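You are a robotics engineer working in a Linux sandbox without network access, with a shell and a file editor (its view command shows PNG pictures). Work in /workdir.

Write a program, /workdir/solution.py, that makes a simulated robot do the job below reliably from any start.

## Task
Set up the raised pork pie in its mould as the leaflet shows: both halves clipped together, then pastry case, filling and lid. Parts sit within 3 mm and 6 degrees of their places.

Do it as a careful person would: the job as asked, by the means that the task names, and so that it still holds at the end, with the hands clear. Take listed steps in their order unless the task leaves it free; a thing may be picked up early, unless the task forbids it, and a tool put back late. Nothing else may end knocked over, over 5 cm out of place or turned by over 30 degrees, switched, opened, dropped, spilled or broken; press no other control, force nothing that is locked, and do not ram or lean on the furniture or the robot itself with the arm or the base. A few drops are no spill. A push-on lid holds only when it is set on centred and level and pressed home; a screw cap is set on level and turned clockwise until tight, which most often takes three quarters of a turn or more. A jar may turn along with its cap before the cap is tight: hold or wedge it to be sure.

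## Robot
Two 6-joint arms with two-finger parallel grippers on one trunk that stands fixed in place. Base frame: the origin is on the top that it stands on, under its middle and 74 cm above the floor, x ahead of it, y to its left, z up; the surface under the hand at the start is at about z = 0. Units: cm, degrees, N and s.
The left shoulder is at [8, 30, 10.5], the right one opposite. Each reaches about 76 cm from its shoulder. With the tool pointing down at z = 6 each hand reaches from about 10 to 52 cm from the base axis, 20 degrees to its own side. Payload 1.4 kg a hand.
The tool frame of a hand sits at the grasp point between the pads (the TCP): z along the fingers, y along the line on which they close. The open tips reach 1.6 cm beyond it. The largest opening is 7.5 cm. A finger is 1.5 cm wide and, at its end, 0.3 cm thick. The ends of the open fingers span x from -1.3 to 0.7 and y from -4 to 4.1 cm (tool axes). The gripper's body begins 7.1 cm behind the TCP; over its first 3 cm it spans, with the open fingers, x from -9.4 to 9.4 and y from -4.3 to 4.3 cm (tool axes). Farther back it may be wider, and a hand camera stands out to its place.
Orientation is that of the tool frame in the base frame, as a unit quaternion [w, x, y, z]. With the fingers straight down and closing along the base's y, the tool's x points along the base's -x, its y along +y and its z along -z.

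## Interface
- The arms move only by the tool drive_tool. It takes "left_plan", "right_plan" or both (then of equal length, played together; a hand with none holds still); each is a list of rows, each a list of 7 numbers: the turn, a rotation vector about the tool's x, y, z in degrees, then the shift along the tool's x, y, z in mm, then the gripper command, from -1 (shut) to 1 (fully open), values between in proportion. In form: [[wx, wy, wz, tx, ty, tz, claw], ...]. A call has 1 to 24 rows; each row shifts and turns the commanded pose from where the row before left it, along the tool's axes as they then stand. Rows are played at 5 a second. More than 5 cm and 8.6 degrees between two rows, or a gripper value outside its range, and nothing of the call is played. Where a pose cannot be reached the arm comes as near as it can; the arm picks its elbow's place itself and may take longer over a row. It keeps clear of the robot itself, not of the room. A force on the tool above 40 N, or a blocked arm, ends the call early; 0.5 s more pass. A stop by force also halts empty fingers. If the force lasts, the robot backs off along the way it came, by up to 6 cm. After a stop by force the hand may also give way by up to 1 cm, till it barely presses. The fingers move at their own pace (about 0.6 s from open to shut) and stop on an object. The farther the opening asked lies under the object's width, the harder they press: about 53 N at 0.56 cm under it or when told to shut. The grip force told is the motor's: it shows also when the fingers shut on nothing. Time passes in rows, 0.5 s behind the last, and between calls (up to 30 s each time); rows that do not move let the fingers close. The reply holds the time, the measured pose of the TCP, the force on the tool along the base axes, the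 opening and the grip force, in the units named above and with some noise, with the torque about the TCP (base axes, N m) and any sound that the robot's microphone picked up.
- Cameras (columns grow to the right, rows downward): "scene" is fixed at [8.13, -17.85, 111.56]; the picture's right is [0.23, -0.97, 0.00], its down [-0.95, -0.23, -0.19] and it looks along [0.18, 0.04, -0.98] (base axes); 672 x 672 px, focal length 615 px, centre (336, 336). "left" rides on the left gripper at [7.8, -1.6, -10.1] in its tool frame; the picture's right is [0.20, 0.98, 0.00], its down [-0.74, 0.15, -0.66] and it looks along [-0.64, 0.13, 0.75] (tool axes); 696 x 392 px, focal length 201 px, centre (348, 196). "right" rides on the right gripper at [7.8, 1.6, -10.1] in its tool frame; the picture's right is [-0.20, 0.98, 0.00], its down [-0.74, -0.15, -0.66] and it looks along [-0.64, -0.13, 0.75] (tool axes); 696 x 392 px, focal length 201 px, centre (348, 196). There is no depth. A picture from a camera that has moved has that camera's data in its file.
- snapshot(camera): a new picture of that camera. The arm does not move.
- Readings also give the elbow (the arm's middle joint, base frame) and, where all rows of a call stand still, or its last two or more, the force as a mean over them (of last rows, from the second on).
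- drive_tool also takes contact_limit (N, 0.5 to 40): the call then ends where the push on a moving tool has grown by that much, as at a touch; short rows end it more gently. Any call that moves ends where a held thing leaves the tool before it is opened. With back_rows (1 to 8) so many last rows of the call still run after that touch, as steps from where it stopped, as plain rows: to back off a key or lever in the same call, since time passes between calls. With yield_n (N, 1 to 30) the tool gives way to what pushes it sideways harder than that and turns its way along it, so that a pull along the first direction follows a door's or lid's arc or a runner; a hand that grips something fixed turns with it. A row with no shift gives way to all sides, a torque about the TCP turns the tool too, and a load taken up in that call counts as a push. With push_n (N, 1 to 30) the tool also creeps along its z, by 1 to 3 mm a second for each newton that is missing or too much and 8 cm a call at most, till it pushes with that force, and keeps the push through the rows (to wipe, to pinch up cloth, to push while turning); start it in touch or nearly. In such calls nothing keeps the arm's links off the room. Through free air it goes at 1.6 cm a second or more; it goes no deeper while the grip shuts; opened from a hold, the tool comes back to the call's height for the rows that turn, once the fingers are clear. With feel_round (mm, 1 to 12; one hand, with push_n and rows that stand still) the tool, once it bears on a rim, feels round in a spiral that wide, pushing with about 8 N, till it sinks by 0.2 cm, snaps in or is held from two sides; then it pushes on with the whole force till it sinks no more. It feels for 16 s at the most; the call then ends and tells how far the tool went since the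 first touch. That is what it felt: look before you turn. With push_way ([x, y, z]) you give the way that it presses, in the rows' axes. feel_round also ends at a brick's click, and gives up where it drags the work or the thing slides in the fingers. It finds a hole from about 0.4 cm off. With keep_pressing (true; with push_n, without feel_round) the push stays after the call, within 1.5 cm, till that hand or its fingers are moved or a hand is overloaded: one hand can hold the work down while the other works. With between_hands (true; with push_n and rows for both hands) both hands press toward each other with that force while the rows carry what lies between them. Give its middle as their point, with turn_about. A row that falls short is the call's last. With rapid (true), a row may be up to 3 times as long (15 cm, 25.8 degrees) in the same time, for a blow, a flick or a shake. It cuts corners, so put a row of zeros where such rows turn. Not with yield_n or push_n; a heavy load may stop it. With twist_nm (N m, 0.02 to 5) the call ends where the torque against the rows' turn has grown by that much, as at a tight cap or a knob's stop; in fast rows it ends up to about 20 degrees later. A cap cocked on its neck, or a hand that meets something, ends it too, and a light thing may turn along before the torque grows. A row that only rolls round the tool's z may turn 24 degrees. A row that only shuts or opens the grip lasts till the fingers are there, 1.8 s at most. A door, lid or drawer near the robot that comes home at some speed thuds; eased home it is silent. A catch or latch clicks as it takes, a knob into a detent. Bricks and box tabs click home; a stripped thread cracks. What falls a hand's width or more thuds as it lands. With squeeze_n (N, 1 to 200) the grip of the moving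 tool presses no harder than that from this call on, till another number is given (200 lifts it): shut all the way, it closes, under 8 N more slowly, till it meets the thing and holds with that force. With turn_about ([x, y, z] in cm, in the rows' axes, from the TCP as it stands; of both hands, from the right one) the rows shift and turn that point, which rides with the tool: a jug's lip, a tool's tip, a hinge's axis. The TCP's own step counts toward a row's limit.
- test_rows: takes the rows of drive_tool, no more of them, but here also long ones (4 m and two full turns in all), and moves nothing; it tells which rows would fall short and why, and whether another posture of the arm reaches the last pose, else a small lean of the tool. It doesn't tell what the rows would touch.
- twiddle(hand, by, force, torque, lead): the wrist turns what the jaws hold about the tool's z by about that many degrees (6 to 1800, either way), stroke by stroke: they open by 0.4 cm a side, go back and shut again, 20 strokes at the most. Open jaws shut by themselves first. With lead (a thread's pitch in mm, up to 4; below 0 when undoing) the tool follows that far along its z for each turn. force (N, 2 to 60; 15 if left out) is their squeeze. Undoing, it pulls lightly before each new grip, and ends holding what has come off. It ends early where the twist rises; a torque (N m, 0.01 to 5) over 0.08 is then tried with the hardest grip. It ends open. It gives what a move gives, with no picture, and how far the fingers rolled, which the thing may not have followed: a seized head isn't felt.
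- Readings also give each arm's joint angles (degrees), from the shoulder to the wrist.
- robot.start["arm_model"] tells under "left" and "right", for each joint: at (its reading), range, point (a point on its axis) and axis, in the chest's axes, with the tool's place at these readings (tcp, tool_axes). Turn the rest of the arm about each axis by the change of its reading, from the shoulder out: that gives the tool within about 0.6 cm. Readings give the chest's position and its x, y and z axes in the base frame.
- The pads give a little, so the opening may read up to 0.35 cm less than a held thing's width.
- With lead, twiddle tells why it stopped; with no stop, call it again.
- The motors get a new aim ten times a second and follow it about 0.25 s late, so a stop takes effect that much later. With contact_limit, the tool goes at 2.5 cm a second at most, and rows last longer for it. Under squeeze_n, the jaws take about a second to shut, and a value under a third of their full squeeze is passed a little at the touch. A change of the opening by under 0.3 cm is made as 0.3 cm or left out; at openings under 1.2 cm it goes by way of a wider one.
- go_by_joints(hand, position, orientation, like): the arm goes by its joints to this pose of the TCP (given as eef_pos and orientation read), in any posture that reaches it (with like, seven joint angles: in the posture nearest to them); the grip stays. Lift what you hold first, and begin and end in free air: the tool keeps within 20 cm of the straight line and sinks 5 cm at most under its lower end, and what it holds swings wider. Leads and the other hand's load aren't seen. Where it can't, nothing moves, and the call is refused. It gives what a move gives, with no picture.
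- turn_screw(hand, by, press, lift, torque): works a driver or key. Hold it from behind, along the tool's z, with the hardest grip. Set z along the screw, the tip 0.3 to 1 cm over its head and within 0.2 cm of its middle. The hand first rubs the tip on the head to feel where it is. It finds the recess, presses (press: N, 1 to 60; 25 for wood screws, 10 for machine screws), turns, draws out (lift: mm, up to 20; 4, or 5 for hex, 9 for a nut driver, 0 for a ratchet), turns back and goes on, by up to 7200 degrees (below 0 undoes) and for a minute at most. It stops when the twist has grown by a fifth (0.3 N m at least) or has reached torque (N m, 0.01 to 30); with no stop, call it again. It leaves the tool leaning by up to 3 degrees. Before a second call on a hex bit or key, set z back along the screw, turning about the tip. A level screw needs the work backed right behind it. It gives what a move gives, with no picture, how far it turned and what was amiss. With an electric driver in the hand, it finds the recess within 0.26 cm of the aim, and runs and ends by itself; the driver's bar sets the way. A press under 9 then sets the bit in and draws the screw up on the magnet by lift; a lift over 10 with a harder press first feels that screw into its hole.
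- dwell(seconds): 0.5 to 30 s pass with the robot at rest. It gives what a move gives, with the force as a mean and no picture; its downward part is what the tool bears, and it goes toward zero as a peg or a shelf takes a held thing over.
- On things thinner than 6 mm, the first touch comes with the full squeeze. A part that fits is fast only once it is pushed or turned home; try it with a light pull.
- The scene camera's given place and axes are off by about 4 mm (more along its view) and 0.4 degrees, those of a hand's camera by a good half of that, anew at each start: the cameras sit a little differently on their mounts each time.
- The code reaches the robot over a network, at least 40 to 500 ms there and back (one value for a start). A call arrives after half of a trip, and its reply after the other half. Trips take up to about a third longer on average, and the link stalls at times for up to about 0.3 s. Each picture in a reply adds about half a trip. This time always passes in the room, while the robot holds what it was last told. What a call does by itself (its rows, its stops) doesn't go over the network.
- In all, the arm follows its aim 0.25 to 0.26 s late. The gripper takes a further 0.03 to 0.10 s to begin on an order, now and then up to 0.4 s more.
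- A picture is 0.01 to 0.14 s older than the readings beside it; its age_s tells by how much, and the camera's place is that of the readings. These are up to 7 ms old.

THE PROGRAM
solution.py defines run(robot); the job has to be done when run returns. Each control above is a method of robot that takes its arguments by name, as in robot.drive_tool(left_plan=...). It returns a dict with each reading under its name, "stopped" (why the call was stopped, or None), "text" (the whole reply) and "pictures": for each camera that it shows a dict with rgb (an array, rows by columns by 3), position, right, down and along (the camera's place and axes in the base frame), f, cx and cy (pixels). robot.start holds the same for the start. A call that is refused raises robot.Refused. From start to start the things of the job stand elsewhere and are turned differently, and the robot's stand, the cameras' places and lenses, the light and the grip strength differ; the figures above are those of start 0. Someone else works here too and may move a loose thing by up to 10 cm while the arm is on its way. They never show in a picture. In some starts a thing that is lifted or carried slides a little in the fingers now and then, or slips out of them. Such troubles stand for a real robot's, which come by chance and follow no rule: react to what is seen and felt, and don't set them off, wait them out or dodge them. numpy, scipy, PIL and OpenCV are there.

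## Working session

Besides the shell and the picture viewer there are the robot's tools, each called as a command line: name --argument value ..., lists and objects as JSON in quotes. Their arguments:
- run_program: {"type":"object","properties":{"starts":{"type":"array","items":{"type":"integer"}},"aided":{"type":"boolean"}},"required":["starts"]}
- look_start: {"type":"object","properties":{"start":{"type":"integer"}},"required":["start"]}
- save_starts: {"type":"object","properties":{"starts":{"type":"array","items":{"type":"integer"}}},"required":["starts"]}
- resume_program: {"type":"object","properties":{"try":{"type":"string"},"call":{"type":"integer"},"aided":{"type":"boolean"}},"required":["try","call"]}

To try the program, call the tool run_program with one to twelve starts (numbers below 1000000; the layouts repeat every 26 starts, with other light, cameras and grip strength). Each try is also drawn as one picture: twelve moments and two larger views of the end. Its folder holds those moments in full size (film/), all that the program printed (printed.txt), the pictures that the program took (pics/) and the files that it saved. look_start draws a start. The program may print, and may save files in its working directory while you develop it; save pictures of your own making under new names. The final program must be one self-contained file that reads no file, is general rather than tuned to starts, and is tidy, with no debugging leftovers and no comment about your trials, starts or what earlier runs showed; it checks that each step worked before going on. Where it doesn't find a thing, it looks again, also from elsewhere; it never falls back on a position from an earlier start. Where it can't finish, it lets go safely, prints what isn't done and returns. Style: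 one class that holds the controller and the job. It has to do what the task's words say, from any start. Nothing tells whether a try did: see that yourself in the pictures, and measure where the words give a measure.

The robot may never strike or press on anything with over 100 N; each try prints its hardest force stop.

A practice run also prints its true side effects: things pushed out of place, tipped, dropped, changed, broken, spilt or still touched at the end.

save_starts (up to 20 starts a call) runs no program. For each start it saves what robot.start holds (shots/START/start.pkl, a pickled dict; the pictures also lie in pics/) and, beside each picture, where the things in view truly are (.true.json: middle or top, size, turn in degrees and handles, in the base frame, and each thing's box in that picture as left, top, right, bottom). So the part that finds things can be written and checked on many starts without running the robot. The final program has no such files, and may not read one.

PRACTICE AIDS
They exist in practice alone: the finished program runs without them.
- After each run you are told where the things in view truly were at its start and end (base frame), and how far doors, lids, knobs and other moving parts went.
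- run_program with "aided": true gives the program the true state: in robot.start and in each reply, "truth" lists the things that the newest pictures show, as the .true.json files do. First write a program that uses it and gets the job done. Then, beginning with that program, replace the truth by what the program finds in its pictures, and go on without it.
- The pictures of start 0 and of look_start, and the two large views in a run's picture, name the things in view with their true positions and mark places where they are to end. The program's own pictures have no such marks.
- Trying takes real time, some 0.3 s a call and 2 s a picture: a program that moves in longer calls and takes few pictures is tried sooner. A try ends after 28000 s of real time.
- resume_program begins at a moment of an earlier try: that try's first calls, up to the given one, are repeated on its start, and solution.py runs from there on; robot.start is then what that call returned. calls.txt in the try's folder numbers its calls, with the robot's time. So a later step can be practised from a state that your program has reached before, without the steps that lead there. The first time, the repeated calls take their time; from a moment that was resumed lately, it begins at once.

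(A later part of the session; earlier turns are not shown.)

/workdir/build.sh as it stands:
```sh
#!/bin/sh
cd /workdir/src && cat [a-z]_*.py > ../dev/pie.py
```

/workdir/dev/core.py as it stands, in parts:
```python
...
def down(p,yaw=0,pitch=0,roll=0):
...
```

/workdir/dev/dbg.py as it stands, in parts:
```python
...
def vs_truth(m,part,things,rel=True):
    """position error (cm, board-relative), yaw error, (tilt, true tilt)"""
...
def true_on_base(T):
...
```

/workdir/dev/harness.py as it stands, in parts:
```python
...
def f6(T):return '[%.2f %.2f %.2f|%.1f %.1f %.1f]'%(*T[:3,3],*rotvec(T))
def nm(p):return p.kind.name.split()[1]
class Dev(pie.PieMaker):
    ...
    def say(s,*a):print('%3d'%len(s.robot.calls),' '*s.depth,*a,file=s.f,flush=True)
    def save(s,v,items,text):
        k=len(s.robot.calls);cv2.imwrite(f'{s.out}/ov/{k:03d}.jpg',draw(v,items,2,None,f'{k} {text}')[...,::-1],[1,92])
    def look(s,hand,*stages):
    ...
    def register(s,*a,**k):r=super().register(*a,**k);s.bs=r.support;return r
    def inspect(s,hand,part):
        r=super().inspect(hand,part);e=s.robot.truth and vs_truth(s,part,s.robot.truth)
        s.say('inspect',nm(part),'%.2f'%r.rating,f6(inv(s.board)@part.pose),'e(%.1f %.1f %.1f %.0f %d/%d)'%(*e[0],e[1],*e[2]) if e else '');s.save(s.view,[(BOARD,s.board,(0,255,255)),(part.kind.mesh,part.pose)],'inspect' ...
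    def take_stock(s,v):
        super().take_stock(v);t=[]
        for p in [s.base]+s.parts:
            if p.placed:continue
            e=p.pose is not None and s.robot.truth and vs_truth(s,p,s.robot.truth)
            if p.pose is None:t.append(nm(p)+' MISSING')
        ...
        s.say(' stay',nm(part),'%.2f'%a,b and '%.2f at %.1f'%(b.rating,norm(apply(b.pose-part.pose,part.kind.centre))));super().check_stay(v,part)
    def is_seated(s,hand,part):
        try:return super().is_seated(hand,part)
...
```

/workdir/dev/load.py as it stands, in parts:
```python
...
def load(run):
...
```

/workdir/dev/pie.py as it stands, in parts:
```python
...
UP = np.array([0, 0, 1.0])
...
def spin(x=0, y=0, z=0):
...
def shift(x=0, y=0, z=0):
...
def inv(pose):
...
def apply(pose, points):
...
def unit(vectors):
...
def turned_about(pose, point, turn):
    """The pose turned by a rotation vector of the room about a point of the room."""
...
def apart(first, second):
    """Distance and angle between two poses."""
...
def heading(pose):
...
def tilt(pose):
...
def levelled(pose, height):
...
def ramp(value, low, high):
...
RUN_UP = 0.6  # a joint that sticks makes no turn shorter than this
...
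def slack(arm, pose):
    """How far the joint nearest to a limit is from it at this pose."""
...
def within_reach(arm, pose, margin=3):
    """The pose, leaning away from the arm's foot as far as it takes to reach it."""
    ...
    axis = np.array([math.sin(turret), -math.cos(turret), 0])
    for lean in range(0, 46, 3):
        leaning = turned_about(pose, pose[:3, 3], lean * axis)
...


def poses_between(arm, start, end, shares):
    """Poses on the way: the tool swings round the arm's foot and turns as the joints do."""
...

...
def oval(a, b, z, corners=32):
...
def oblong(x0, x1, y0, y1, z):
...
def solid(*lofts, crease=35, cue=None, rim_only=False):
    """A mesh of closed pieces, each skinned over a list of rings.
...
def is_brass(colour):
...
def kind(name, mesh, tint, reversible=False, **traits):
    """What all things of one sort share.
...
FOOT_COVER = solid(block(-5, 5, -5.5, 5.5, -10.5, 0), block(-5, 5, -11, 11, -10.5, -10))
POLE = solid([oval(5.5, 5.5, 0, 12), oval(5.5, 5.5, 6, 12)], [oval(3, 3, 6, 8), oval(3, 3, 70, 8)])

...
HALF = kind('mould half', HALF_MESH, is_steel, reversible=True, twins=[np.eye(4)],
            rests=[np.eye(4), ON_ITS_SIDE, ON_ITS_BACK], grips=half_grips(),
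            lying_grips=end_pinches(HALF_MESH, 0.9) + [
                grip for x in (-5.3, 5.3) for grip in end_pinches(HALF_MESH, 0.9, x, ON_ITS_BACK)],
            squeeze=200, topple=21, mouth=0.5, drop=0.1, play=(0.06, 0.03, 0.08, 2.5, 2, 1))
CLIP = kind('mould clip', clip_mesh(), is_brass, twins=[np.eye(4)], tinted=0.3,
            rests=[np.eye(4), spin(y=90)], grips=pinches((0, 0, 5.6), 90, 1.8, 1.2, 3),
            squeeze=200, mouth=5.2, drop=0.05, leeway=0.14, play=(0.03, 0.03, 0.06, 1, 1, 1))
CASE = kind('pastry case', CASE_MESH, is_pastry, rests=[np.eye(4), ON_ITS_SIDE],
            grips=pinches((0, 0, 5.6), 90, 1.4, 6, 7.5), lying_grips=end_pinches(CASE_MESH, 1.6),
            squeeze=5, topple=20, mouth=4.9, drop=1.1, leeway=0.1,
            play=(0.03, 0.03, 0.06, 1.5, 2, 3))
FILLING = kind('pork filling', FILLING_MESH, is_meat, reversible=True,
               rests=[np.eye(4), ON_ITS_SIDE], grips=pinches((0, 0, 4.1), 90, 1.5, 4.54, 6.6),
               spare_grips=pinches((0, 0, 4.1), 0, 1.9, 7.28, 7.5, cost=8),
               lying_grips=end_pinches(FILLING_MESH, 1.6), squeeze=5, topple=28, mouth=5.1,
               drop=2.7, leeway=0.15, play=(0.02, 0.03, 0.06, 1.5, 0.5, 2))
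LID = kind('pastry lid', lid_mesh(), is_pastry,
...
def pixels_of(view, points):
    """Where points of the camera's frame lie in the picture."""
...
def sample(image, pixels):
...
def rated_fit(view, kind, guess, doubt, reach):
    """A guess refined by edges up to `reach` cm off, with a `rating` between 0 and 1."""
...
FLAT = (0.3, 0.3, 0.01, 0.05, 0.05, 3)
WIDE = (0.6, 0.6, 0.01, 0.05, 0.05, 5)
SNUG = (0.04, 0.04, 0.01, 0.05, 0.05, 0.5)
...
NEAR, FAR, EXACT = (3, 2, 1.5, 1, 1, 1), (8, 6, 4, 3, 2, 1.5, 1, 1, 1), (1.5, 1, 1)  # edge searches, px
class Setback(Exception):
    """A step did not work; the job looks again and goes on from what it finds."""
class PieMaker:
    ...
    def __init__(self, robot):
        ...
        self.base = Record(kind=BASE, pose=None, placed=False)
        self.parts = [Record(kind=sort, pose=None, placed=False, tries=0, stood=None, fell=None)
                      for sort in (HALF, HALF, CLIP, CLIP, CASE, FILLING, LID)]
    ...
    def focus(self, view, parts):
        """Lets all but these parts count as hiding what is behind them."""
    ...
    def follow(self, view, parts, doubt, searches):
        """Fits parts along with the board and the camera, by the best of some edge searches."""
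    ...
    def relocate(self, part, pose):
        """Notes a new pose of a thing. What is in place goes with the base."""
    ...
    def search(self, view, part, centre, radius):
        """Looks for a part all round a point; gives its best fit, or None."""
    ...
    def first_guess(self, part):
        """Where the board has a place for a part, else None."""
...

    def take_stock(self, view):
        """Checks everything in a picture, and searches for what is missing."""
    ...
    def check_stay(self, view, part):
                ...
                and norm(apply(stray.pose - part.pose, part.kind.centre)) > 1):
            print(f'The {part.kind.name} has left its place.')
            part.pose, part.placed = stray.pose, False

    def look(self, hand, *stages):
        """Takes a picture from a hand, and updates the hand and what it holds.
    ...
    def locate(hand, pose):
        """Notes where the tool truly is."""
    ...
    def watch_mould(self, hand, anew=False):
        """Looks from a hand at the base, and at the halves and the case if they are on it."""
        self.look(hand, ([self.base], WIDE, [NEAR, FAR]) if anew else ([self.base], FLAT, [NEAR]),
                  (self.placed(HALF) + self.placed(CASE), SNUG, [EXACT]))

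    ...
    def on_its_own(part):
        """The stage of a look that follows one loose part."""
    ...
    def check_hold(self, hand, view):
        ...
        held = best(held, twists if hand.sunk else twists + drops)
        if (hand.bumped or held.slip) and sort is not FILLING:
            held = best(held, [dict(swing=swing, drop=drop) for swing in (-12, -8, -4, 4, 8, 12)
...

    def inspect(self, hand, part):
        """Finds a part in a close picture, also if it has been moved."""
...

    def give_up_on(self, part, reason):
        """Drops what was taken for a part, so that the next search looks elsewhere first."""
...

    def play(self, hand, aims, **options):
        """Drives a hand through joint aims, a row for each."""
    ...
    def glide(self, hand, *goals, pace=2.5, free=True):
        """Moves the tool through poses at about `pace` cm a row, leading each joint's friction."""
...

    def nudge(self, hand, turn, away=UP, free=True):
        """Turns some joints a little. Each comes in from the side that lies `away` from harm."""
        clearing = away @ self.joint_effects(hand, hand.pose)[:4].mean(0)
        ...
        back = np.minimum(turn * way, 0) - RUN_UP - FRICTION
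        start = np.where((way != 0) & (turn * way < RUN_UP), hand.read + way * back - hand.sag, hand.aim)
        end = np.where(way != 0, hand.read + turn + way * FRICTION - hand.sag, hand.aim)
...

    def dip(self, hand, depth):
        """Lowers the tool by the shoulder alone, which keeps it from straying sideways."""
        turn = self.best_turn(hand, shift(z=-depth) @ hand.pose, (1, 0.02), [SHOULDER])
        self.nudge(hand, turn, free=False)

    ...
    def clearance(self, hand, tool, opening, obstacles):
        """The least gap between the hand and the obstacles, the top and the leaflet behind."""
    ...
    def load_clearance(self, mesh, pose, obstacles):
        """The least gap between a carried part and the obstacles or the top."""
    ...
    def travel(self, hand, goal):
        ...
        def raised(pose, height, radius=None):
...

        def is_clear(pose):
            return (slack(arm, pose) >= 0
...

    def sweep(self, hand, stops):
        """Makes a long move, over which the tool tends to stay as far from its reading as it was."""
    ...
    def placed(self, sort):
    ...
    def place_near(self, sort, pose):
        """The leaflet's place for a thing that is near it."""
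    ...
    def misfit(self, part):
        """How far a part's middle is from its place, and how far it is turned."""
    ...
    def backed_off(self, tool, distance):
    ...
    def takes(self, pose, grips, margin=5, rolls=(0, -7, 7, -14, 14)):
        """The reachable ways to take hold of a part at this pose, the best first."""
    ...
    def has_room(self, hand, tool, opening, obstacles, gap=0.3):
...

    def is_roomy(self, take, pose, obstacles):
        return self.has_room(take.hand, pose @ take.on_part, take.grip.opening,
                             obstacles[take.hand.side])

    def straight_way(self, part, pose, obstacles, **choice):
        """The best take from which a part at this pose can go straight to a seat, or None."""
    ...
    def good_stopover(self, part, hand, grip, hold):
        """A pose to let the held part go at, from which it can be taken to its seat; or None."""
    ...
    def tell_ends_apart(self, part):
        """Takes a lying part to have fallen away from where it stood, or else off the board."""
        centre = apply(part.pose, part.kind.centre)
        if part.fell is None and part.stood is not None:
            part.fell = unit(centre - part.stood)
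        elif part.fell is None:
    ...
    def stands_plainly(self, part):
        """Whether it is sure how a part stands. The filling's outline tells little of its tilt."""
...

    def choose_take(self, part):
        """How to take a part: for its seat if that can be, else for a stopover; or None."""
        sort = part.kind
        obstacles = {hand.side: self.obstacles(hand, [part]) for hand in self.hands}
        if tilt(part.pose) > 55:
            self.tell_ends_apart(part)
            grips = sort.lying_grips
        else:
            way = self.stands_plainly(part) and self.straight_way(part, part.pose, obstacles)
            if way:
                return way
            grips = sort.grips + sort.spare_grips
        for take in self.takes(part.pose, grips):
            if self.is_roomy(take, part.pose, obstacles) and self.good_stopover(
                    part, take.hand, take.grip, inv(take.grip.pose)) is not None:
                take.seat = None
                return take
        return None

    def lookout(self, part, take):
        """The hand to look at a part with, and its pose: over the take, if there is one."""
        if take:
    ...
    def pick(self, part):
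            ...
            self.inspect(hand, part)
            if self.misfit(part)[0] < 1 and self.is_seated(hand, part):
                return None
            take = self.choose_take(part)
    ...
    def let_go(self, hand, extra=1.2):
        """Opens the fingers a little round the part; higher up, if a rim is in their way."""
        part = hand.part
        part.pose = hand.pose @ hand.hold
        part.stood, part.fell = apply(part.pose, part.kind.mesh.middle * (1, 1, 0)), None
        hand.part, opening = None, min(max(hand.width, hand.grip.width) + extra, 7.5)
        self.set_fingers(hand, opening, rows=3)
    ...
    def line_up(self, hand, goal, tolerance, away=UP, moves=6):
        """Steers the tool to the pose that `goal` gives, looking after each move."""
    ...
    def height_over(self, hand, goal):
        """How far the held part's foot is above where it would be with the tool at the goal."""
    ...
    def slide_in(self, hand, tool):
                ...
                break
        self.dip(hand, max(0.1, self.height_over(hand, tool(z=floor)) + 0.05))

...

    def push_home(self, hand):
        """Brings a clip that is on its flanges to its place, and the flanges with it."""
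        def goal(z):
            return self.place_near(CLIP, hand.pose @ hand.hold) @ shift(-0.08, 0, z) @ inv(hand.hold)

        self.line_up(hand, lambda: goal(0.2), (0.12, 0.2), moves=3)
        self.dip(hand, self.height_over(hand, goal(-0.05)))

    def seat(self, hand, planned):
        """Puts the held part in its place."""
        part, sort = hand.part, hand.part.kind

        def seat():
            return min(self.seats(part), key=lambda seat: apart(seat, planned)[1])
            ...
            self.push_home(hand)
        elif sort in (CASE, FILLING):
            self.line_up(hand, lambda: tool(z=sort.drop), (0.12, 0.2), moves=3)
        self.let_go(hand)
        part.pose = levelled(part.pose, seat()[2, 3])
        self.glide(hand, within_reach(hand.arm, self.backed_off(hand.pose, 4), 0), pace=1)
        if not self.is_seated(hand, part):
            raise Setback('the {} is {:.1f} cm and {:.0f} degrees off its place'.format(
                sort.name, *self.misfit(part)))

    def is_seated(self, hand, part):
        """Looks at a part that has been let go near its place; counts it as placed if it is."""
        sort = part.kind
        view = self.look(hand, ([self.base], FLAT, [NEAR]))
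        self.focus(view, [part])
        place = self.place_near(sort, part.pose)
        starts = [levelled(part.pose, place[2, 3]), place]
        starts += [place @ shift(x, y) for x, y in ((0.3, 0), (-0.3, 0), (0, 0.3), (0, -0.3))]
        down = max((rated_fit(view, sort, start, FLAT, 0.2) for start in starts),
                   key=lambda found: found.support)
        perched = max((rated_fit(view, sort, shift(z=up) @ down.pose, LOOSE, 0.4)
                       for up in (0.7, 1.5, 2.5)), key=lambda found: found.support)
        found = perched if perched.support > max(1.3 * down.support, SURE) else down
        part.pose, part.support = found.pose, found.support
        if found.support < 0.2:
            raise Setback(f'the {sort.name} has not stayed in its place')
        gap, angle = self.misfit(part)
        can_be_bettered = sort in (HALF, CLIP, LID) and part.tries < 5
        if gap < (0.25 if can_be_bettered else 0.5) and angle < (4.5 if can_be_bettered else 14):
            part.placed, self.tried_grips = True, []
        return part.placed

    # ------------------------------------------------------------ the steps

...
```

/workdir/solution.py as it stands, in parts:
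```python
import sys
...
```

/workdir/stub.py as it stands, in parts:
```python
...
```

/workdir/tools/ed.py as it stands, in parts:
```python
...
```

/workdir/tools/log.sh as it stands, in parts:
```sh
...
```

```bash
cd /workdir && ls runs | tr '\n' ' '; echo; grep -il "left the\|leaves\|slipped\|slid" runs/*/dev.log | wc -l; grep -h "SETBACK" runs/0[12]*/dev.log | sed 's/^ *[0-9]* *//; s/[0-9.]\+/N/g' | cut -c1-110 | sort | uniq -c | sort -rn | head -30; grep -H "!!" runs/*/dev.log | cut -c1-160 | head -20
```

```text
002_start1 004_start0 005_start0 006_start1 006_start4 006_start6 007_start1 008_start1 009_start27 010_start14 010_start4 011_start4 012_start4 013_start30 014_start4 015_start4 016_start4 017_start4 018_start4 018_start40 019_start4 020_start12 020_start14 020_start4 021_start14 022_start0 022_start24 022_start8 023_start16 023_start2 023_start21 024_start1 024_start16 024_start2 024_start21 026_start1 026_start10 026_start2 026_start3 027_start2 
19
     26 SETBACK the pork filling cannot be reached
     26 SETBACK the mould clip cannot be reached
     23 SETBACK there is no clear way
     13 SETBACK the mould half is not where it was
     13 SETBACK the mould clip cannot be lined up
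      9 SETBACK a move was stopped: stopped in row N (right hand): the held thing left the tool; the commanded pose is
      8 SETBACK the pastry lid is not in sight
      6 SETBACK the pork filling is not in sight
      6 SETBACK the mould half cannot be reached
      4 SETBACK the fingers missed the pastry case
      3 SETBACK the mould half is N cm and N degrees off its place
      3 SETBACK the mould clip sticks on its way down
      3 SETBACK the mould clip is not where it was
      2 SETBACK the mould clip is N cm and N degrees off its place
      1 SETBACK the pastry lid is not where it was
      1 SETBACK the pastry lid is N cm and N degrees off its place
      1 SETBACK the pastry case keeps moving
      1 SETBACK the mould half is not in the fingers
      1 SETBACK the mould half cannot be lined up
      1 SETBACK the mould clip keeps moving
      1 SETBACK the mould clip is not in the fingers
      1 SETBACK the mould clip is not in sight
      1 SETBACK the mould clip does not go in
runs/017_start4/dev.log:429  !! right hand out of reach, approached as far as the arm can: row 7 (row 7: joint 4 at its end (1 is at the shoulder); short by 0.5
runs/020_start14/dev.log:236  !! left hand out of reach, approached as far as the arm can: row 8 (row 8: joint 4 at its end (1 is at the shoulder); short by 1.7
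runs/022_start0/dev.log:191  !! right hand out of reach, approached as far as the arm can: row 17 (row 17: joint 4 at its end (1 is at the shoulder); short by 0
runs/023_start21/dev.log: 28  !! left hand out of reach, approached as far as the arm can: row 10 (row 10: joint 4 at its end (1 is at the shoulder); short by 0
runs/023_start21/dev.log: 29  !! left hand out of reach, approached as far as the arm can: row 9 (row 9: joint 4 at its end (1 is at the shoulder); short by 0.5
runs/023_start21/dev.log: 32  !! left hand out of reach, approached as far as the arm can: row 2 (row 2: joint 4, 5, 6 at its end (1 is at the shoulder); short 
runs/023_start21/dev.log: 33  !! left hand out of reach, approached as far as the arm can: row 2 (row 2: joint 5, 6 at its end (1 is at the shoulder); short by 
runs/023_start21/dev.log: 34  !! left hand out of reach, approached as far as the arm can: row 2 (row 2: joint 5, 6 at its end (1 is at the shoulder); short by 
runs/023_start21/dev.log: 36  !! left hand out of reach, approached as far as the arm can: row 2 (row 2: joint 5, 6 at its end (1 is at the shoulder); short by 
```

```bash
cd /workdir && for f in $(grep -l "held thing left" runs/*/dev.log); do echo "== $f"; grep -B3 -A6 "held thing left" $f | sed 's/look \([rl]\) fix/\1/; s/ brd//; s/  */ /g; s/\([^0-9]\)0\./\1./g; s/SLID\[[^]]*\]//; s/a move was stopped: //' | grep -v "nudge\|stay" | cut -c1-150 | awk '/SETBACK/||/stock/||/held/||/take/' | head -12; done
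```

```text
== runs/015_start4/dev.log
 18 r .03 .70 held .35 at [-21.02 -10.76 3.07|-.8 -.8 88.6] e(-.1 -.0 -.1 -1 1/2) Fz-1.7 
 19 SETBACK stopped in row 7 (right hand): the held thing left the tool; the commanded pose is now the measured one
 24 stock
 24 take half right 1.9 [-.68 3.20 4.58|.0 -10.0 .0] [ 65. -8. 128. 50. 28. 61.]
== runs/019_start4/dev.log
118 SETBACK stopped in row 11 (right hand): the held thing left the tool; the commanded pose is now the measured one
123 stock
123 take clip right 2.8 [-.61 .00 5.38|.0 -10.0 .0] [-40. -8. 124. 58. 8. 54.]
== runs/020_start4/dev.log
 18 r .15 .73 held .45 at [-21.14 -10.72 2.89|-.7 -.7 90.7] e(-.1 .1 .0 -0 1/1) Fz-1.7
 19 SETBACK stopped in row 11 (right hand): the held thing left the tool; the commanded pose is now the measured one
 24 stock
 24 take half right 2.4 [-.94 3.20 4.50|.0 .0 .0] [ 36. 10. 109. 61. . 50.]
 67 r .05 .86 held .45 at [-8.83 8.37 2.75|-1.6 -.3 -6.1] e(.0 -.1 .0 -0 2/2) Fz-1.8
 68 SETBACK stopped in row 8 (right hand): the held thing left the tool; the commanded pose is now the measured one
 73 stock
 73 take half right 2.6 [-.68 3.20 4.58|.0 -10.0 .0] [ 7. 21. 93. 67. 10. 97.]
== runs/023_start2/dev.log
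 18 r .10 .87 held .57 at [-14.15 10.09 2.71|-.2 .5 -84.4] e(-.1 .2 -.0 -0 1/1) Fz-2.5 
 19 SETBACK stopped in row 24 (right hand): the held thing left the tool; the commanded pose is now the measured one
 24 stock clip MISSING filling MISSING
 24 take half right 1.0 [-4.86 -.68 2.60|-10.7 122.0 -122.0] aside [ 17. 19. 99. 58. -5. -49.]
 64 r .07 .89 held .53 at [-1.56 6.40 2.57|.7 -.5 -2.2] e(.0 -.1 -.1 -0 1/0) Fz-1.7 
 65 SETBACK stopped in row 10 (right hand): the held thing left the tool; the commanded pose is now the measured one
 70 stock clip MISSING filling MISSING
 70 take half right 1.1 [4.86 -.68 2.60|89.8 -7.9 -7.9] aside [ -7. 12. 106. 61. 10. 86.]
== runs/026_start10/dev.log
 61 SETBACK stopped in row 13 (right hand): the held thing left the tool; the commanded pose is now the measured one
 67 stock
 67 take half right 2.7 [.94 3.20 4.50|.0 .0 180.0] [10. 20. 96. 64. . 93.]
== runs/026_start2/dev.log
 83 r .14 .86 held .67 at [-13.12 -9.28 2.91|-.6 .3 -2.6] e(.1 .1 -.1 -1 1/1) Fz-1.4 
 86 SETBACK stopped in row 5 (right hand): the held thing left the tool; the commanded pose is now the measured one
 91 stock filling MISSING
337 SETBACK stopped in row 11 (right hand): the held thing left the tool; the commanded pose is now the measured one
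```

```bash
cd /workdir && cp -r src /tmp/src_ctx7 && PYTHONPATH=tools python3 - <<'E'
from ed import *
# shapes
sub(B,"POLE = solid([oval(5.5, 5.5, 0, 12), oval(5.5, 5.5, 6, 12)], [oval(3, 3, 6, 8), oval(3, 3, 70, 8)])",
"""POLE = solid([oval(r, r, z, 12) + (x, 0, 0) for x, z, r in [
    (0, 0, 5.5), (0, 6, 5.5), (0, 6.1, 3), (0, 12, 3), (-16.5, 55.5, 3), (-12, 70, 5)]])""")
sub(B,"play=(0.06, 0.03, 0.08, 2.5, 2, 1))","play=(0.03, 0.03, 0.04, 2.5, 2, 1))")
sub(B,"play=(0.03, 0.03, 0.06, 1.5, 2, 3))","play=(0.3, 0.05, 0.3, 1.5, 2, 3))")
sub(B,"play=(0.02, 0.03, 0.06, 1.5, 0.5, 2))","play=(0.3, 0.05, 0.3, 1.5, 0.5, 2))")
# seeing
sub(D,"(self.placed(HALF) + self.placed(CASE), SNUG, [EXACT]))","([self.base] + self.placed(HALF) + self.placed(CASE), SNUG, [EXACT]))")
sub(D,"if (hand.bumped or held.slip) and sort is not FILLING:","if (hand.bumped or held.slip) and not hand.sunk and sort is not FILLING:")
# moving
sub(E,'''    def nudge(self, hand, turn, away=UP, free=True):
        """Turns some joints a little. Each comes in from the side that lies `away` from harm."""''',
'''    def nudge(self, hand, turn, away=UP, free=True, run_up=RUN_UP):
        """Turns some joints a little. Each comes in from the side that lies `away` from harm."""''')
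sub(E,"start = np.where((way != 0) & (turn * way < RUN_UP), hand.read + way * back - hand.sag, hand.aim)",
"""start = np.where((way != 0) & (turn * way < run_up), hand.read + way * back - hand.sag,
                         hand.aim)""")
sub(E,'''    def dip(self, hand, depth):''','''    def dip(self, hand, depth, run_up=RUN_UP):''')
sub(E,"self.nudge(hand, turn, free=False)","self.nudge(hand, turn, free=False, run_up=run_up)")
sub(G,"self.dip(hand, max(0.1, self.height_over(hand, tool(z=floor)) + 0.05))","self.dip(hand, max(0.15, self.height_over(hand, tool(z=floor)) + 0.1), run_up=0)")
between(G,"    def push_home(self, hand):","    def seat(self",'''    def push_home(self, hand):
        """Slides a clip that is on its flanges inward to its place, and sets it down."""
        def place():
            return self.place_near(CLIP, hand.pose @ hand.hold)

        for press in (0.05, 0.15, 0.25):
            self.glide(hand, place() @ shift(-press, 0, 0.2) @ inv(hand.hold), pace=0.4, free=False)
            self.watch_mould(hand)
            if (inv(place()) @ hand.pose @ hand.hold)[0, 3] < 0.12:
                break
        self.dip(hand, max(0.1, self.height_over(hand, place() @ inv(hand.hold)) + 0.05), run_up=0)

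''')
E
grep -n "POLE" src/*.py; cat dev/t_clip.py | head -3; sed -n 1,30p dev/dbg.py; cat dev/t_bias.py | head -30
```

```text
src/b_shapes.py:255:POLE = solid([oval(r, r, z, 12) + (x, 0, 0) for x, z, r in [
src/d_see.py:11:POLE_POINTS, FOOT_POINTS, LINK_POINTS = (surface_points(cover, 2.0)
src/d_see.py:12:                                         for cover in (POLE, FOOT_COVER, LINK_COVER))
src/d_see.py:91:        covers = [(POLE, np.eye(4))]
src/e_move.py:123:        clouds += [apply(self.board, BOARD_POINTS), POLE_POINTS]
from rep import *
from t_bias import mkview
def slot(view,pose):
from pie import *
from PIL import Image
np.set_printoptions(precision=2,suppress=True,linewidth=200)
def draw(v,items,sc=2,box=None,text=''):
    im=cv2.resize(np.clip(v.image,0,255).astype(np.uint8),None,fx=sc,fy=sc,interpolation=cv2.INTER_CUBIC)
    for m,T,*col in items:
        P,D=outline(v,m,T,2.5);P=apply(T,P);P=P[in_sight(v,P,[(a,b) for a,b,*_ in items if b is not T])]
        for q in (pixels_of(v,apply(inv(v.pose),P))+.5)*sc-.5:
            cv2.circle(im,(int(round(q[0]*16)),int(round(q[1]*16))),10 if sc<4 else 18,col[0] if col else (0,255,0),-1,cv2.LINE_AA,4)
    if box is not None: im=np.ascontiguousarray(im[int(box[1]*sc):int(box[3]*sc),int(box[0]*sc):int(box[2]*sc)])
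    if text:cv2.putText(im,text,(4,18),0,.6,(0,0,0),4);cv2.putText(im,text,(4,18),0,.6,(255,255,0),1)
    return im
def sheet(ims,cols,out):
    H=max(i.shape[0] for i in ims);W=max(i.shape[1] for i in ims)
    S=np.zeros((H*((len(ims)+cols-1)//cols),W*cols,3),np.uint8)
    for k,i in enumerate(ims):S[k//cols*H:k//cols*H+i.shape[0],k%cols*W:k%cols*W+i.shape[1]]=i
    Image.fromarray(S).save(out)
def vs_truth(m,part,things,rel=True):
    """position error (cm, board-relative), yaw error, (tilt, true tilt)"""
    b=[t for t in things if 'board' in t['name']]
    A=frame((*b[0]['centre'][:2],0),(0,0,b[0]['yaw']))@inv(m.board) if b else np.eye(4)
    b=[t for t in things if 'base' in t['name']]
    if rel and b and part.kind is not BASE and m.base.pose is not None and norm((part.pose-m.base.pose)[:2,3])<9:
        A=frame((*b[0]['centre'][:2],1.5),(0,0,b[0]['yaw']))@inv(m.base.pose)
    P=A@part.pose;mid=part.kind.mesh.middle.copy()
    if part.kind is LID:mid[2]=1.4
    c=apply(P,mid);ts=[t for t in things if t['name']==part.kind.name]
    if not ts:return None
    t=min(ts,key=lambda t:norm(c-t['centre']));per=360 if part.kind in(HALF,CLIP) and t['tilt']<60 else 180
    return c-t['centre'],(heading(P)-t['yaw']+per/2)%per-per/2,(round(tilt(P)),t['tilt'])
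from rep import *
import collections
def mkview(o):
    v=Record(pose=o['pose'],focal=o['focal'],centre=o['centre'],image=o['img'].astype(np.float32),mask=None,blockers=[])
    v.riders=[(a,inv(o['pose'])@o['tool']@b) for a,b in PieMaker.hand_covers(Record(width=o['width']))];return v
def held_mesh(o,mesh):
    w={'case':6,'filling':mesh.size[1],'lid':1.9}.get(o['kind'])
    return squashed(mesh,(inv(o['true'])@o['tool'])[:3,1],(o['width']+.08)/w) if w else mesh
D=pickle.load(open('/tmp/held.pkl','rb'))
if __name__=='__main__':
  R=collections.defaultdict(lambda:collections.defaultdict(list))
  for o in D:
    if o['tilts'][1]>3:continue
    k=KK[o['kind']];v=mkview(o);b=body(held_mesh(o,k.mesh),o['est'],(.4,.4,.4,1,1,1.5));fit(v,[b],(3,2,1.5,1,1,1))
    c=apply(o['true'],k.mesh.middle);ray=unit(c-v.pose[:3,3])
    R[o['kind']][o['run']].append([(apply(P,k.mesh.middle)-c)@ray for P in(o['est'],b.pose)]+[b.support])
  for n,r in R.items():
    a=np.array([np.mean(x,0) for x in r.values()]);print(n,len(a),'mean',a.mean(0),'sd',a.std(0));print('   est',a[:,0]);print('  free',a[:,1])
```

```bash
cd /workdir && PYTHONPATH=tools python3 - <<'E'
from ed import *
open(C,'a').write('''
def clip_looks(view, pose):
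    """How well a clip at this pose explains the dark slot and the pale cap in the picture."""
    pose = inv(view.pose) @ pose
    end = np.sign(inv(pose)[0, 3])
    stripes = [np.linspace((0.8 * end, y, 2.5), (0.8 * end, y, 4.8), 8) for y in (0, -0.45, 0.45)]
    middle, *sides = sample(view.image, pixels_of(view, apply(pose, stripes))).mean((1, 2)) + 1
    cap = sample(view.image, pixels_of(view, apply(pose, [oblong(-0.65, 0.65, -0.45, 0.45, 5.6)])))
    pale = ramp(cap[..., 1] / (cap[..., 0] + 1), 0.55, 0.75) * is_brass(cap)
    return 0.2 * pale.mean() - 0.15 * end * ramp(1 - middle / min(sides), 0.08, 0.3)

''')
between(D,"    def inspect(self, hand, part):","    def give_up_on",'''    def is_at_mould(self, part):
        return part is not self.base and np.less(self.misfit(part), (3, 25)).all()

    def seated_fit(self, view, part):
        """The best fit of a part that is in its place, where it is half hidden, or perched above."""
        sort, place = part.kind, self.place_near(part.kind, part.pose)
        starts = [levelled(part.pose, place[2, 3]), place]
        starts += [place @ shift(x, y) for x, y in ((0.3, 0), (-0.3, 0), (0, 0.3), (0, -0.3))]
        down = max((rated_fit(view, sort, start, FLAT, 0.2) for start in starts),
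                   key=lambda found: found.support)
        perched = max((rated_fit(view, sort, shift(z=up) @ down.pose, LOOSE, 0.4)
                       for up in (0.7, 1.5, 2.5)), key=lambda found: found.support)
        found = perched if perched.support > max(1.3 * down.support, SURE) else down
        found.rating = found.support + 0.1
        return found

    def facing_fit(self, view, part, pose):
        """The best fit of a standing clip, whose outline is much the same at any heading."""
        known = self.first_guess(part) if part.left_at is None else part.left_at

        def merit(found):
            gap, angle = apart(known, found.pose)
            return found.support + clip_looks(view, found.pose) + 0.15 * (gap < 1 and angle < 15)

        turn = heading(known) - heading(pose)
        return max((rated_fit(view, CLIP, pose @ spin(z=turn + yaw), TURNING, 0.3)
                    for yaw in range(0, 360, 20)), key=merit)

    def inspect(self, hand, part):
        """Finds a part in a close picture, also if it has been moved."""
        sort, at_mould = part.kind, self.is_at_mould(part)
        view = self.look(hand, ([self.base] if at_mould else [], FLAT, [NEAR]))
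        self.focus(view, [part])
        found = first = (self.seated_fit(view, part) if at_mould
                         else self.resting_fit(view, sort, [part.pose]))
        for radius, enough in ((3, 0.5), (0, 0.4), (12, 0.4)):
            if found.rating < enough:
                other = (self.search(view, part, part.pose[:3, 3], radius) if radius else
                         rated_fit(view, sort, part.pose, LOOSE, 0.6))
                if other and other.rating > 1.15 * found.rating:
                    found = other
        if found.rating < SURE:
            self.give_up_on(part, 'is not where it was')
        self.relocate(part, found.pose)
        if found is not first or not at_mould:
            if sort is CLIP and tilt(part.pose) < 2:
                part.pose = self.facing_fit(view, part, part.pose).pose
            self.follow(view, *self.on_its_own(part))
            self.locate(hand, view.pose @ inv(hand.mount))
        return view

''')
sub(D,"WIDE = (0.6","TURNING = (0.3, 0.3, 0.01, 0.05, 0.05, 10)\nWIDE = (0.6")
sub(D,"tries=0, stood=None, fell=None)","tries=0, left_at=None, fell=None)")
sub(D,'''            print(f'The {part.kind.name} has left its place.')
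            part.pose, part.placed = stray.pose, False''','''            print(f'The {part.kind.name} seems to have left its place.')
            part.placed = False''')
sub(F,'''        if part.fell is None and part.stood is not None:
            part.fell = unit(centre - part.stood)''','''        if part.fell is None and part.left_at is not None:
            part.fell = unit(centre - apply(part.left_at, part.kind.mesh.middle * (1, 1, 0)))''')
sub(G,'''        part.pose = hand.pose @ hand.hold
        part.stood, part.fell = apply(part.pose, part.kind.mesh.middle * (1, 1, 0)), None
''','''        part.pose = part.left_at = hand.pose @ hand.hold
        part.fell = None
''')
sub(G,'''            if self.misfit(part)[0] < 1 and self.is_seated(hand, part):
                return None''','''            if self.is_seated(part):
                return None''')
between(G,"        elif sort in (CASE, FILLING):","    # ------------------------------------------------------------ the steps",'''        elif sort in (CASE, FILLING):
            self.line_up(hand, lambda: self.place_near(sort, planned) @ shift(z=sort.drop)
                         @ inv(hand.hold), (0.12, 0.2), moves=3)
        self.let_go(hand)
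        part.pose = levelled(part.pose, seat()[2, 3])
        self.glide(hand, within_reach(hand.arm, self.backed_off(hand.pose, 4), 0), pace=1)
        view = self.inspect(hand, part)
        if sort is HALF:
            for other in self.placed(HALF):
                self.check_unmoved(view, other)
        if not self.is_seated(part):
            raise Setback('the {} is {:.1f} cm and {:.0f} degrees off its place'.format(
                sort.name, *self.misfit(part)))

    def check_unmoved(self, view, part):
        """Counts a placed part as loose again if it has been pushed away."""
        self.focus(view, [part])
        found = self.seated_fit(view, part)
        if found.support > 0.35:
            part.pose = found.pose
            part.placed = np.less(self.misfit(part), (0.4, 6)).all()

    def is_seated(self, part):
        """Counts a part as placed if it is near enough to its place."""
        can_be_bettered = part.kind in (HALF, CLIP, LID) and part.tries < 5
        if np.less(self.misfit(part), (0.27, 4.5) if can_be_bettered else (0.5, 14)).all():
            part.placed, self.tried_grips = True, []
        return part.placed

''')
# travel: best effort
between(E,"        def is_clear(pose):","    def sweep(",'''        def room_along(way):
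            least = math.inf
            for start, end in zip(way, way[1:]):
                shares = np.linspace(0, 1, 3 + int(np.dot(apart(start, end), (0.5, 0.12))))
                for pose in poses_between(arm, start, end, shares):
                    least = min(least, 1.3 + 0.2 * slack(arm, pose),
                                self.clearance(hand, pose, max(hand.width, hand.opening), obstacles))
                    if hand.part:
                        least = min(least, self.load_clearance(hand.mesh, pose @ hand.hold, obstacles))
                    if least < 0.3:
                        return least
            return least

        lowest, best, most = min(hand.pose[2, 3], goal[2, 3]) if hand.part else 12.5, None, 0.3
        for height, radius in itertools.product(np.arange(min(lowest, 25), 26, 1.5), (None, 27)):
            way = [raised(hand.pose, height), raised(goal, height)]
            if radius:
                way[1:1] = raised(hand.pose, height, radius), raised(goal, height, radius)
            room = room_along(way)
            if room > most:
                best, most = [hand.pose, *way, goal], room
            if room > 1.2:
                break
        if best is None:
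            raise Setback('there is no clear way')
        stops = [end for start, end in zip(best, best[1:]) if sum(apart(start, end)) > 0.1]
        if stops:
            self.sweep(hand, stops)

''')
# harness
between(H,"    def inspect(s,hand,part):","    def take_stock",'''    def inspect(s,hand,part):
        r=super().inspect(hand,part);e=s.robot.truth and vs_truth(s,part,s.robot.truth)
        s.say('inspect',nm(part),'%.2f'%s.rating,f6(inv(s.board)@part.pose),'e(%.1f %.1f %.1f %.0f %d/%d)'%(*e[0],e[1],*e[2]) if e else '');s.save(s.view,[(BOARD,s.board,(0,255,255)),(part.kind.mesh,part.pose)],'inspect');return r
    def seated_fit(s,v,p):r=super().seated_fit(v,p);s.rating=r.rating;p.support=r.support;return r
    def resting_fit(s,*a):r=super().resting_fit(*a);s.rating=r.rating;return r
    def check_unmoved(s,v,p):
        super().check_unmoved(v,p);s.say('UNMOVED' if p.placed else 'SETBACK moved','s%.2f'%p.support,f6(inv(s.base.pose)@p.pose))
''')
between(H,"    def is_seated(s,hand,part):","    def play(",'''    def is_seated(s,part):
        r=super().is_seated(part)
        if s.is_at_mould(part):s.say('SEATED',nm(part),part.placed,'s%.2f'%getattr(part,'support',0),'%.2f %.1f'%s.misfit(part),f6(inv(s.base.pose)@part.pose),'TRUE',true_on_base(s.robot.truth))
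        return r
''')
sub(H,"        k=len(s.robot.calls);cv2.imwrite","        v=pie.Record(**{**vars(v),'mask':None});k=len(s.robot.calls);cv2.imwrite")
E
tools/log.sh 026_start10 1 9999 | grep -n "no clear way" | head -2; SKIP=zzz tools/log.sh 026_start10 150 175 | cut -c1-170
```

```text
154:295 SETBACK there is no clear way
155:295 SETBACK there is no clear way
150 nudge J2 3.58(-.84) J3 .00(-.29) J4 .00(+.30)
151 r .12 .84 held .44 at [6.49 -.14 5.27|.4 -.3 -1.8] e(-.4 .3 -.2 0 0/2) Fz4.3 SLID[-.00 -.00 .00|0 0 0] base .64/.8[-.74 -.22 0] half .23/.1[-.01 .05 -1.8] half .35/.6
152 nudge J1 .00(-.15) J2 -1.95(+.15) J3 .00(+.47) J4 .00(-.36)
153 r .10 .83 held .49 at [6.46 -.08 5.72|2.3 -.3 -1.9] e(-.3 .4 -.3 0 2/0) Fz-.7 SLID[-.00 -.00 .00|0 0 0] base .67/.8[-.75 -.26 0] half .30/.2[.00 .05 -1.7] half .40/.6
154 nudge J2 -.98(+.50) J6 .00(-.27)
155 nudge J2 -.55(-.43)
156 r .06 .82 held .47 at [6.53 -.02 6.26|3.6 -.4 -1.6] e(-.3 .3 -.2 0 4/2) Fz-.2 SLID[-.00 -.00 .00|0 0 0] base .65/.8[-.79 -.26 -.1] half .26/.2[.00 .05 -1.6] half .34/
157 nudge J2 .49(+.08)
158 r .09 .82 held .47 at [6.48 -.08 6.02|3.1 -.4 -1.7] e(-.3 .3 -.3 0 3/1) Fz-.6 SLID[-.00 .00 .00|0 0 0] base .67/.8[-.84 -.27 0] half .32/.1[.01 .06 -1.6] half .39/.6[
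159 nudge J2 3.11(-.04)
160 r .12 .84 held .47 at [6.55 -.08 4.88|.2 -.1 -1.5] e(-.3 .3 -.2 1 0/2) Fz-.2 SLID[.00 .00 .00|0 0 0] base .64/.8[-.94 -.31 -.1] half .21/.1[.01 .06 -1.6] half .38/.5[
161 glide r 1 [ 29. -33. 10.] miss [ .1 -.02 -.11]
162 r .05 .82 held .37 at [6.53 .11 3.27|-.2 0 -.9] e(-.2 .3 -.2 1 0/2) Fz-.4 SLID[-.00 .00 .00|0 0 0] base .59/.7[-.96 -.33 -.2] half .40/.1[.01 .06 -1.6] half .37/.4[.1
163 glide r 1 [ 28. -33. 9.] miss [ .17 . -.07]
164 r .08 .82 held .46 at [6.43 .13 1.82|.4 -.1 -1.4] e(-.2 .3 -.3 1 0/1) Fz.4 SLID[-.00 .00 .00|0 0 0] base .62/.7[-.96 -.30 -.1] half .35/.1[.01 .06 -1.6] half .46/.3[.
165 glide r 1 [ 28. -33. 7.] miss [ .12 -.01 -.07]
166 r .09 .83 held .34 at [7.42 .08 .61|.4 -12.1 -1.8] e(-.1 -.1 0 0 12/1) Fz-.5 SLID[-.23 .00 -.38|0 12.0 0] base .58/.7[-.94 -.31 0] half .20/.0[.01 .06 -1.6] half .55/
167 glide r 1 [ 29. -32. 7.] miss [ .24 -.37 .11]
168 r .25 .80 held .29 at [6.50 .32 .52|.9 3.4 .2] e(-.1 -.1 .1 0 4/12) Fz-.5 SLID[.05 .00 .04|0 -4.0 0] base .51/.7[-1.06 -.27 .1] half .28/.1[.01 .06 -1.6] half .17/.2[
169 glide r 1 [ 29. -32. 7.] miss [ .18 -.23 -.06]
170 r .09 .83 held .39 at [6.40 .20 .52|.2 -.5 -.5] e(-.2 -.1 .1 0 1/7) Fz-.1 SLID[-.00 -.00 .00|0 0 0] base .55/.7[-1.10 -.27 .1] half .15/.1[.01 .06 -1.6] half .21/.2[.
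171 nudge J5 -.86(+.71) J6 2.64(-.35)
172 nudge J5 -.77(+.75) J6 .52(-.19)
173 nudge J5 -.77(+.74) J6 .29(-.31)
174 r .07 .83 held .37 at [6.42 .06 .51|-.7 -.6 -2.9] e(-.1 -.1 .1 0 1/7) Fz.4 SLID[-.00 -.00 .00|0 0 0] base .56/.7[-1.07 -.27 .1] half .14/.1[.01 .06 -1.6] half .15/.2[
175 nudge J2 .71(-.37) J3 .00(-.20) J4 .00(+.17)
```

```bash
cd /workdir && SKIP=zzz tools/log.sh 026_start10 282 296 | cut -c1-190 | head -40; cd dev;  python3 - <<'E'
import pickle
from dbg import *
st,c=pickle.load(open('/workdir/runs/026_start10/calls.pkl','rb'))
for i in range(286,min(len(c),296)):
    r=c[i][2]
    if 'right_joint angles' in r:print(i+1,r['right_joint angles'],r['right_eef_pos'],r['right_force'],r['stopped'])
E
```

```text
282 r .03 .84 held .44 at [-6.20 .29 5.98|-1.1 -4.5 179.9] e(-.3 0 0 -179 3/2) Fz-.9 SLID[.00 .00 .00|0 0 0] base .55/.8[-.30 -.36 -.4] half .26/.7[.01 .11 -1.9] half .21/.4[.18 .19 178.1]
283 nudge J1 .35(-.10) J6 1.24(-.18)
284 r .03 .84 held .44 at [-6.27 .35 5.95|-1.1 -4.8 178.9] e(-.4 0 -.1 180 3/3) Fz-.7 SLID[-.00 .00 .00|0 0 0] base .56/.8[-.36 -.36 -.2] half .26/.7[.02 .12 -1.8] half .20/.4[.18 .19 178.1]
285 nudge J2 2.63(-1.06) J3 .00(-.23) J4 .00(+.28)
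286 r .07 .85 held .39 at [-6.11 .26 5.45|-2.0 -3.0 178.9] e(-.4 -.1 -.1 180 2/3) Fz2.1 SLID[.00 -.00 .00|0 0 0] base .56/.8[-.43 -.38 -.1] half .22/.7[.02 .12 -1.8] half .20/.3[.18 .19 178.
287 nudge J2 -1.76(-.06) J6 .00(+.22)
288 r .11 .84 held .43 at [-6.29 .35 6.15|-1.1 -5.5 178.8] e(-.4 0 -.1 -179 4/3) Fz.7 SLID[-.00 -.00 .00|0 0 0] base .56/.8[-.39 -.37 -.2] half .27/.7[.02 .12 -1.7] half .25/.3[.18 .19 178.1
289 nudge J1 -.25(-.01) J4 -.56(+.05) J6 -1.35(+.05)
290 r .05 .85 held .44 at [-6.25 .56 6.12|-.8 -5.8 179.8] e(-.4 0 -.1 -179 4/3) Fz.8 SLID[-.00 -.00 .00|0 0 0] base .55/.8[-.46 -.37 -.2] half .26/.6[.03 .14 -1.7] half .18/.4[.18 .19 178.1]
291 nudge J1 .00(+.18) J2 3.03(-1.00) J3 .00(-.37) J4 .00(+.47) J6 .00(+.34)
292 r .05 .83 held .39 at [-6.19 .43 5.46|-1.9 -2.9 179.6] e(-.4 0 0 -179 2/3) Fz3.8 SLID[.00 .00 .00|0 0 0] base .55/.8[-.54 -.37 -.1] half .24/.6[.03 .14 -1.7] half .17/.3[.18 .19 178.1]
293 nudge J1 .00(-.15) J2 -1.74(+.24) J3 .00(+.39) J5 .00(-.15)
294 r .06 .84 held .44 at [-6.22 .36 5.91|-1.3 -4.2 179.6] e(-.4 .1 -.1 -179 3/3) Fz-1.2 SLID[.00 .00 .00|0 0 0] base .55/.8[-.51 -.37 -.2] half .27/.7[.03 .14 -1.6] half .21/.3[.18 .19 178.
294 SETBACK the mould clip does not go in
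295 glide r 1 [ 28. -19. 19.] miss [4.18 2.14 .36]
295 SETBACK there is no clear way
295 SETBACK there is no clear way
295 SETBACK there is no clear way
295 SETBACK there is no clear way
295 SETBACK there is no clear way
295 SETBACK there is no clear way
295 SETBACK there is no clear way
295 SETBACK there is no clear way
295 SETBACK there is no clear way
295 SETBACK there is no clear way
295 SETBACK there is no clear way
287 [21.1, -1.0, 0.0, 104.3, 84.2, 102.1, 111.5] [29.3, -20.46, 12.58] [-0.1, 0.8, 0.7] None
289 [20.9, -1.0, 0.0, 104.3, 83.6, 102.1, 110.2] [29.44, -20.48, 12.56] [-0.4, -0.2, 0.8] None
291 [21.0, 1.0, 0.0, 104.0, 84.0, 102.2, 110.6] [29.47, -20.44, 11.9] [-0.9, 0.0, 3.8] None
293 [21.0, -0.4, 0.0, 104.3, 84.1, 102.2, 110.5] [29.32, -20.52, 12.35] [0.8, 0.1, -1.2] None
295 [21.2, 0.8, 0.0, 89.6, 86.6, 102.2, 111.0] [33.56, -18.74, 18.31] [-1.2, -0.6, -1.0] None
```

```bash
cd /workdir && PYTHONPATH=tools python3 - <<'E'
from ed import *
between(A,"    for lean in range(0, 46, 3):","def poses_between",'''    best, most = pose, -math.inf
    for lean in range(0, 46, 3):
        leaning = turned_about(pose, pose[:3, 3], lean * axis)
        spare = slack(arm, leaning)
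        if spare > most + 0.5 or spare >= margin:
            best, most = leaning, spare
        if spare >= margin:
            break
    return best


''')
# relaxed second pass for takes; a well seen part is not a mirage
between(F,"    def choose_take(self, part):","    def lookout(",'''    def choose_take(self, part):
        """How to take a part: for its seat if that can be, else for a stopover; or None."""
        sort = part.kind
        obstacles = {hand.side: self.obstacles(hand, [part]) for hand in self.hands}
        if tilt(part.pose) > 55:
            self.tell_ends_apart(part)
            grips = sort.lying_grips
        else:
            way = self.stands_plainly(part) and self.straight_way(part, part.pose, obstacles)
            if way:
                return way
            grips = sort.grips + sort.spare_grips
        for margin, gap in ((5, 0.3), (2, 0.05)):
            for take in self.takes(part.pose, grips, margin):
                if self.is_roomy(take, part.pose, obstacles, gap) and self.good_stopover(
                        part, take.hand, take.grip, inv(take.grip.pose)) is not None:
                    take.seat = None
                    return take
        return None

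''')
sub(F,'''    def is_roomy(self, take, pose, obstacles):
        return self.has_room(take.hand, pose @ take.on_part, take.grip.opening,
                             obstacles[take.hand.side])''','''    def is_roomy(self, take, pose, obstacles, gap=0.3):
        return self.has_room(take.hand, pose @ take.on_part, take.grip.opening,
                             obstacles[take.hand.side], gap)''')
E
./build.sh; cd dev; export OMP_NUM_THREADS=1; cat t_held.py | head -40; sed -n 1,40p t_stock.py
```

```text
"""replays hold episodes through check_hold; errors vs truth near the mould, in the base's axes"""
from rep import *
import collections,os
plays=eval(os.environ.get('PLAY','[None]'));only=os.environ['ONLY'];R=collections.defaultdict(list)
runs=[d[14:] for g in sys.argv[1:] for d in sorted(glob.glob('/workdir/runs/'+g)) if os.path.exists(d+'/states.pkl')]
for run in runs:
  last=None;ep=collections.defaultdict(list)
  for c,m,h,v,T,s in looks(run):
    if not h.part or not T:last=None;continue
    k=h.part.kind;n=k.name.split()[1]
    if n!=only:continue
    old=h.pose@h.hold;play0=k.play
    if last is None:last=[(s['grasp'],s['grasp'])]*len(plays)
    ax=last[0][1][1,:3];w={'case':6,'filling':4.54,'lid':1.9}.get(n) if abs(ax[2])<.5 else k.mesh.size[2]
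    h.mesh=squashed(k.mesh,ax,(h.width+.08)/w) if k.squeeze<10 else k.mesh
    onb=inv(m.base.pose)@old;near=abs(onb[0,3])<7.5 and abs(onb[1,3])<1.5
    h.sunk=n!='half' and near and onb[2,3]<PLACES[k.name][2,3]+k.mouth-.9;h.bumped=n!='half' and near and onb[2,3]<PLACES[k.name][2,3]+k.mouth
    Ps=[old]
    for i,p in enumerate(plays):
        k.play=p or play0;h.hold,h.grasp=last[i];m.check_hold(h,v);last[i]=h.hold,h.grasp;Ps.append(h.pose@h.hold)
    k.play=play0
    if not near:continue
    for i,P in enumerate(Ps):
        e=vs_truth(m,Record(kind=k,pose=P),T)
        if not e or norm(e[0])>2:break
        row=[*(e[0]@m.base.pose[:3,:3]),e[1],tilt(P)-e[2][1]];R[i,h.sunk].append(row);ep[i].append(row)
  if ep and os.environ.get('V'):print(run,*[np.mean(ep[i],0)[:3] for i in ep])
for i in sorted(R):
    r=np.array(R[i]);print(i,len(r),'rms',np.sqrt((r**2).mean(0)),'max',np.abs(r).max(0),'bias z %.2f'%r[:,2].mean())
"""first full survey of recorded runs: t_stock.py RUN.."""
import sys,pickle,glob,time
from dbg import *
class Fake:
    def __init__(s,st,r):s.start=st;s.r=r
    def snapshot(s,camera):return s.r
def first(d):
    st,calls=pickle.load(open(d+'/calls.pkl','rb'));sc=[i for i,c in enumerate(calls) if c[1].get('camera')=='scene']
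    i=sc[2];m=PieMaker(Fake(st,calls[i][2]));last=[c[2] for c in calls[:i] if c[0]=='drive_tool'][-1]
    for h in m.hands:m.take_readings(h,last)
    return m,m.scene_view(True),calls[i][2].get('truth')
if __name__=='__main__':
  for run in sys.argv[1:]:
   for d in sorted(glob.glob(f'/workdir/runs/{run}')):
    m,v,th=first(d);t=time.time();m.take_stock(v);out=[];good=[]
    for p in [m.base]+m.parts:
        n=p.kind.name.split()[1]
        if p.pose is None:out.append(n+' MISSING');continue
        m.focus(v,[p]);r=rated_fit(v,p.kind,p.pose,RESTING,.3).rating;e=th and vs_truth(m,p,th);good.append('%.2f'%r)
        if e and (norm(e[0])>1.3 or abs(e[1])>8 or abs(e[2][0]-e[2][1])>9):out.append(f'{n} {e[0]} {e[1]:.0f} {e[2]} r{r:.2f}')
    print(d[14:],'%.0fs'%(time.time()-t),' '.join(good),'|','; '.join(out),flush=True)
```

```bash
cd /workdir && python3 - <<'E'
import pickle,collections
for run in ['026_start1','026_start2']:
    st,c=pickle.load(open(f'runs/{run}/calls.pkl','rb'))
    T=[float(l.split()[1]) for l in open(f'runs/{run}/calls.txt') if l.split()[0].isdigit()]
    N=304 if run[-1]=='1' else len(c)
    rows=gap=0;big=[];pics=collections.Counter()
    for i,(n,k,r) in enumerate(c[:N]):
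        d=T[i]-(T[i-1] if i else 0);m=0
        if n=='drive_tool':m=len([v for kk,v in k.items() if 'plan' in kk][0])*.2+.5
        pics[n]+=len(r.get('pictures') or {})
        rows+=m;gap+=d-m
        if d-m>4:big.append((i+1,round(d-m)))
    print(run,N,T[N-1],'rows',rows,'gap',gap,pics,sum(b for a,b in big),big)
E
ls runs/026_start2/pics | wc -l
```

```text
026_start1 304 832.5 rows 635.2000000000003 gap 197.29999999999998 Counter({'snapshot': 112, 'drive_tool': 0}) 96 [(8, 26), (43, 19), (80, 16), (118, 17), (143, 18)]
026_start2 448 1605.9 rows 935.5999999999992 gap 670.3000000000003 Counter({'snapshot': 170, 'drive_tool': 0}) 574 [(8, 24), (39, 5), (71, 5), (92, 7), (136, 4), (190, 6), (235, 6), (273, 30), (276, 14), (277, 5), (279, 30), (280, 6), (282, 30), (292, 12), (295, 11), (296, 4), (298, 30), (299, 9), (301, 30), (306, 12), (309, 12), (312, 17), (313, 6), (316, 20), (319, 17), (320, 8), (322, 30), (323, 9), (325, 30), (343, 21), (346, 22), (347, 8), (349, 30), (350, 9), (352, 30), (377, 15), (415, 10)]
346
```

```bash
cd /workdir && cp stub.py solution.py && python3 -m pyflakes dev/pie.py 2>&1 | head; cd dev && OMP_NUM_THREADS=1 timeout 500 python3 t_stock.py 026_start3 2>&1 | tail -3
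```

```text
python3.13: No module named pyflakes
026_start3 15s 0.74 0.60 0.62 0.54 0.47 0.73 0.72 | half [ 1.16 -2.49 -0.  ] 0 (0, 0) r0.60; half [ 1.04 -2.36 -0.  ] -1 (0, 0) r0.62; clip [ 1.17 -2.39 -0.  ] -1 (0, 0) r0.54; clip [ 1.14 -2.48  0.  ] 2 (0, 0) r0.47; case [ 1.17 -2.61 -0.  ] -2 (0, 0) r0.73; filling MISSING; lid [ 1.04 -2.42  0.  ] -0 (0, 0) r0.72
```

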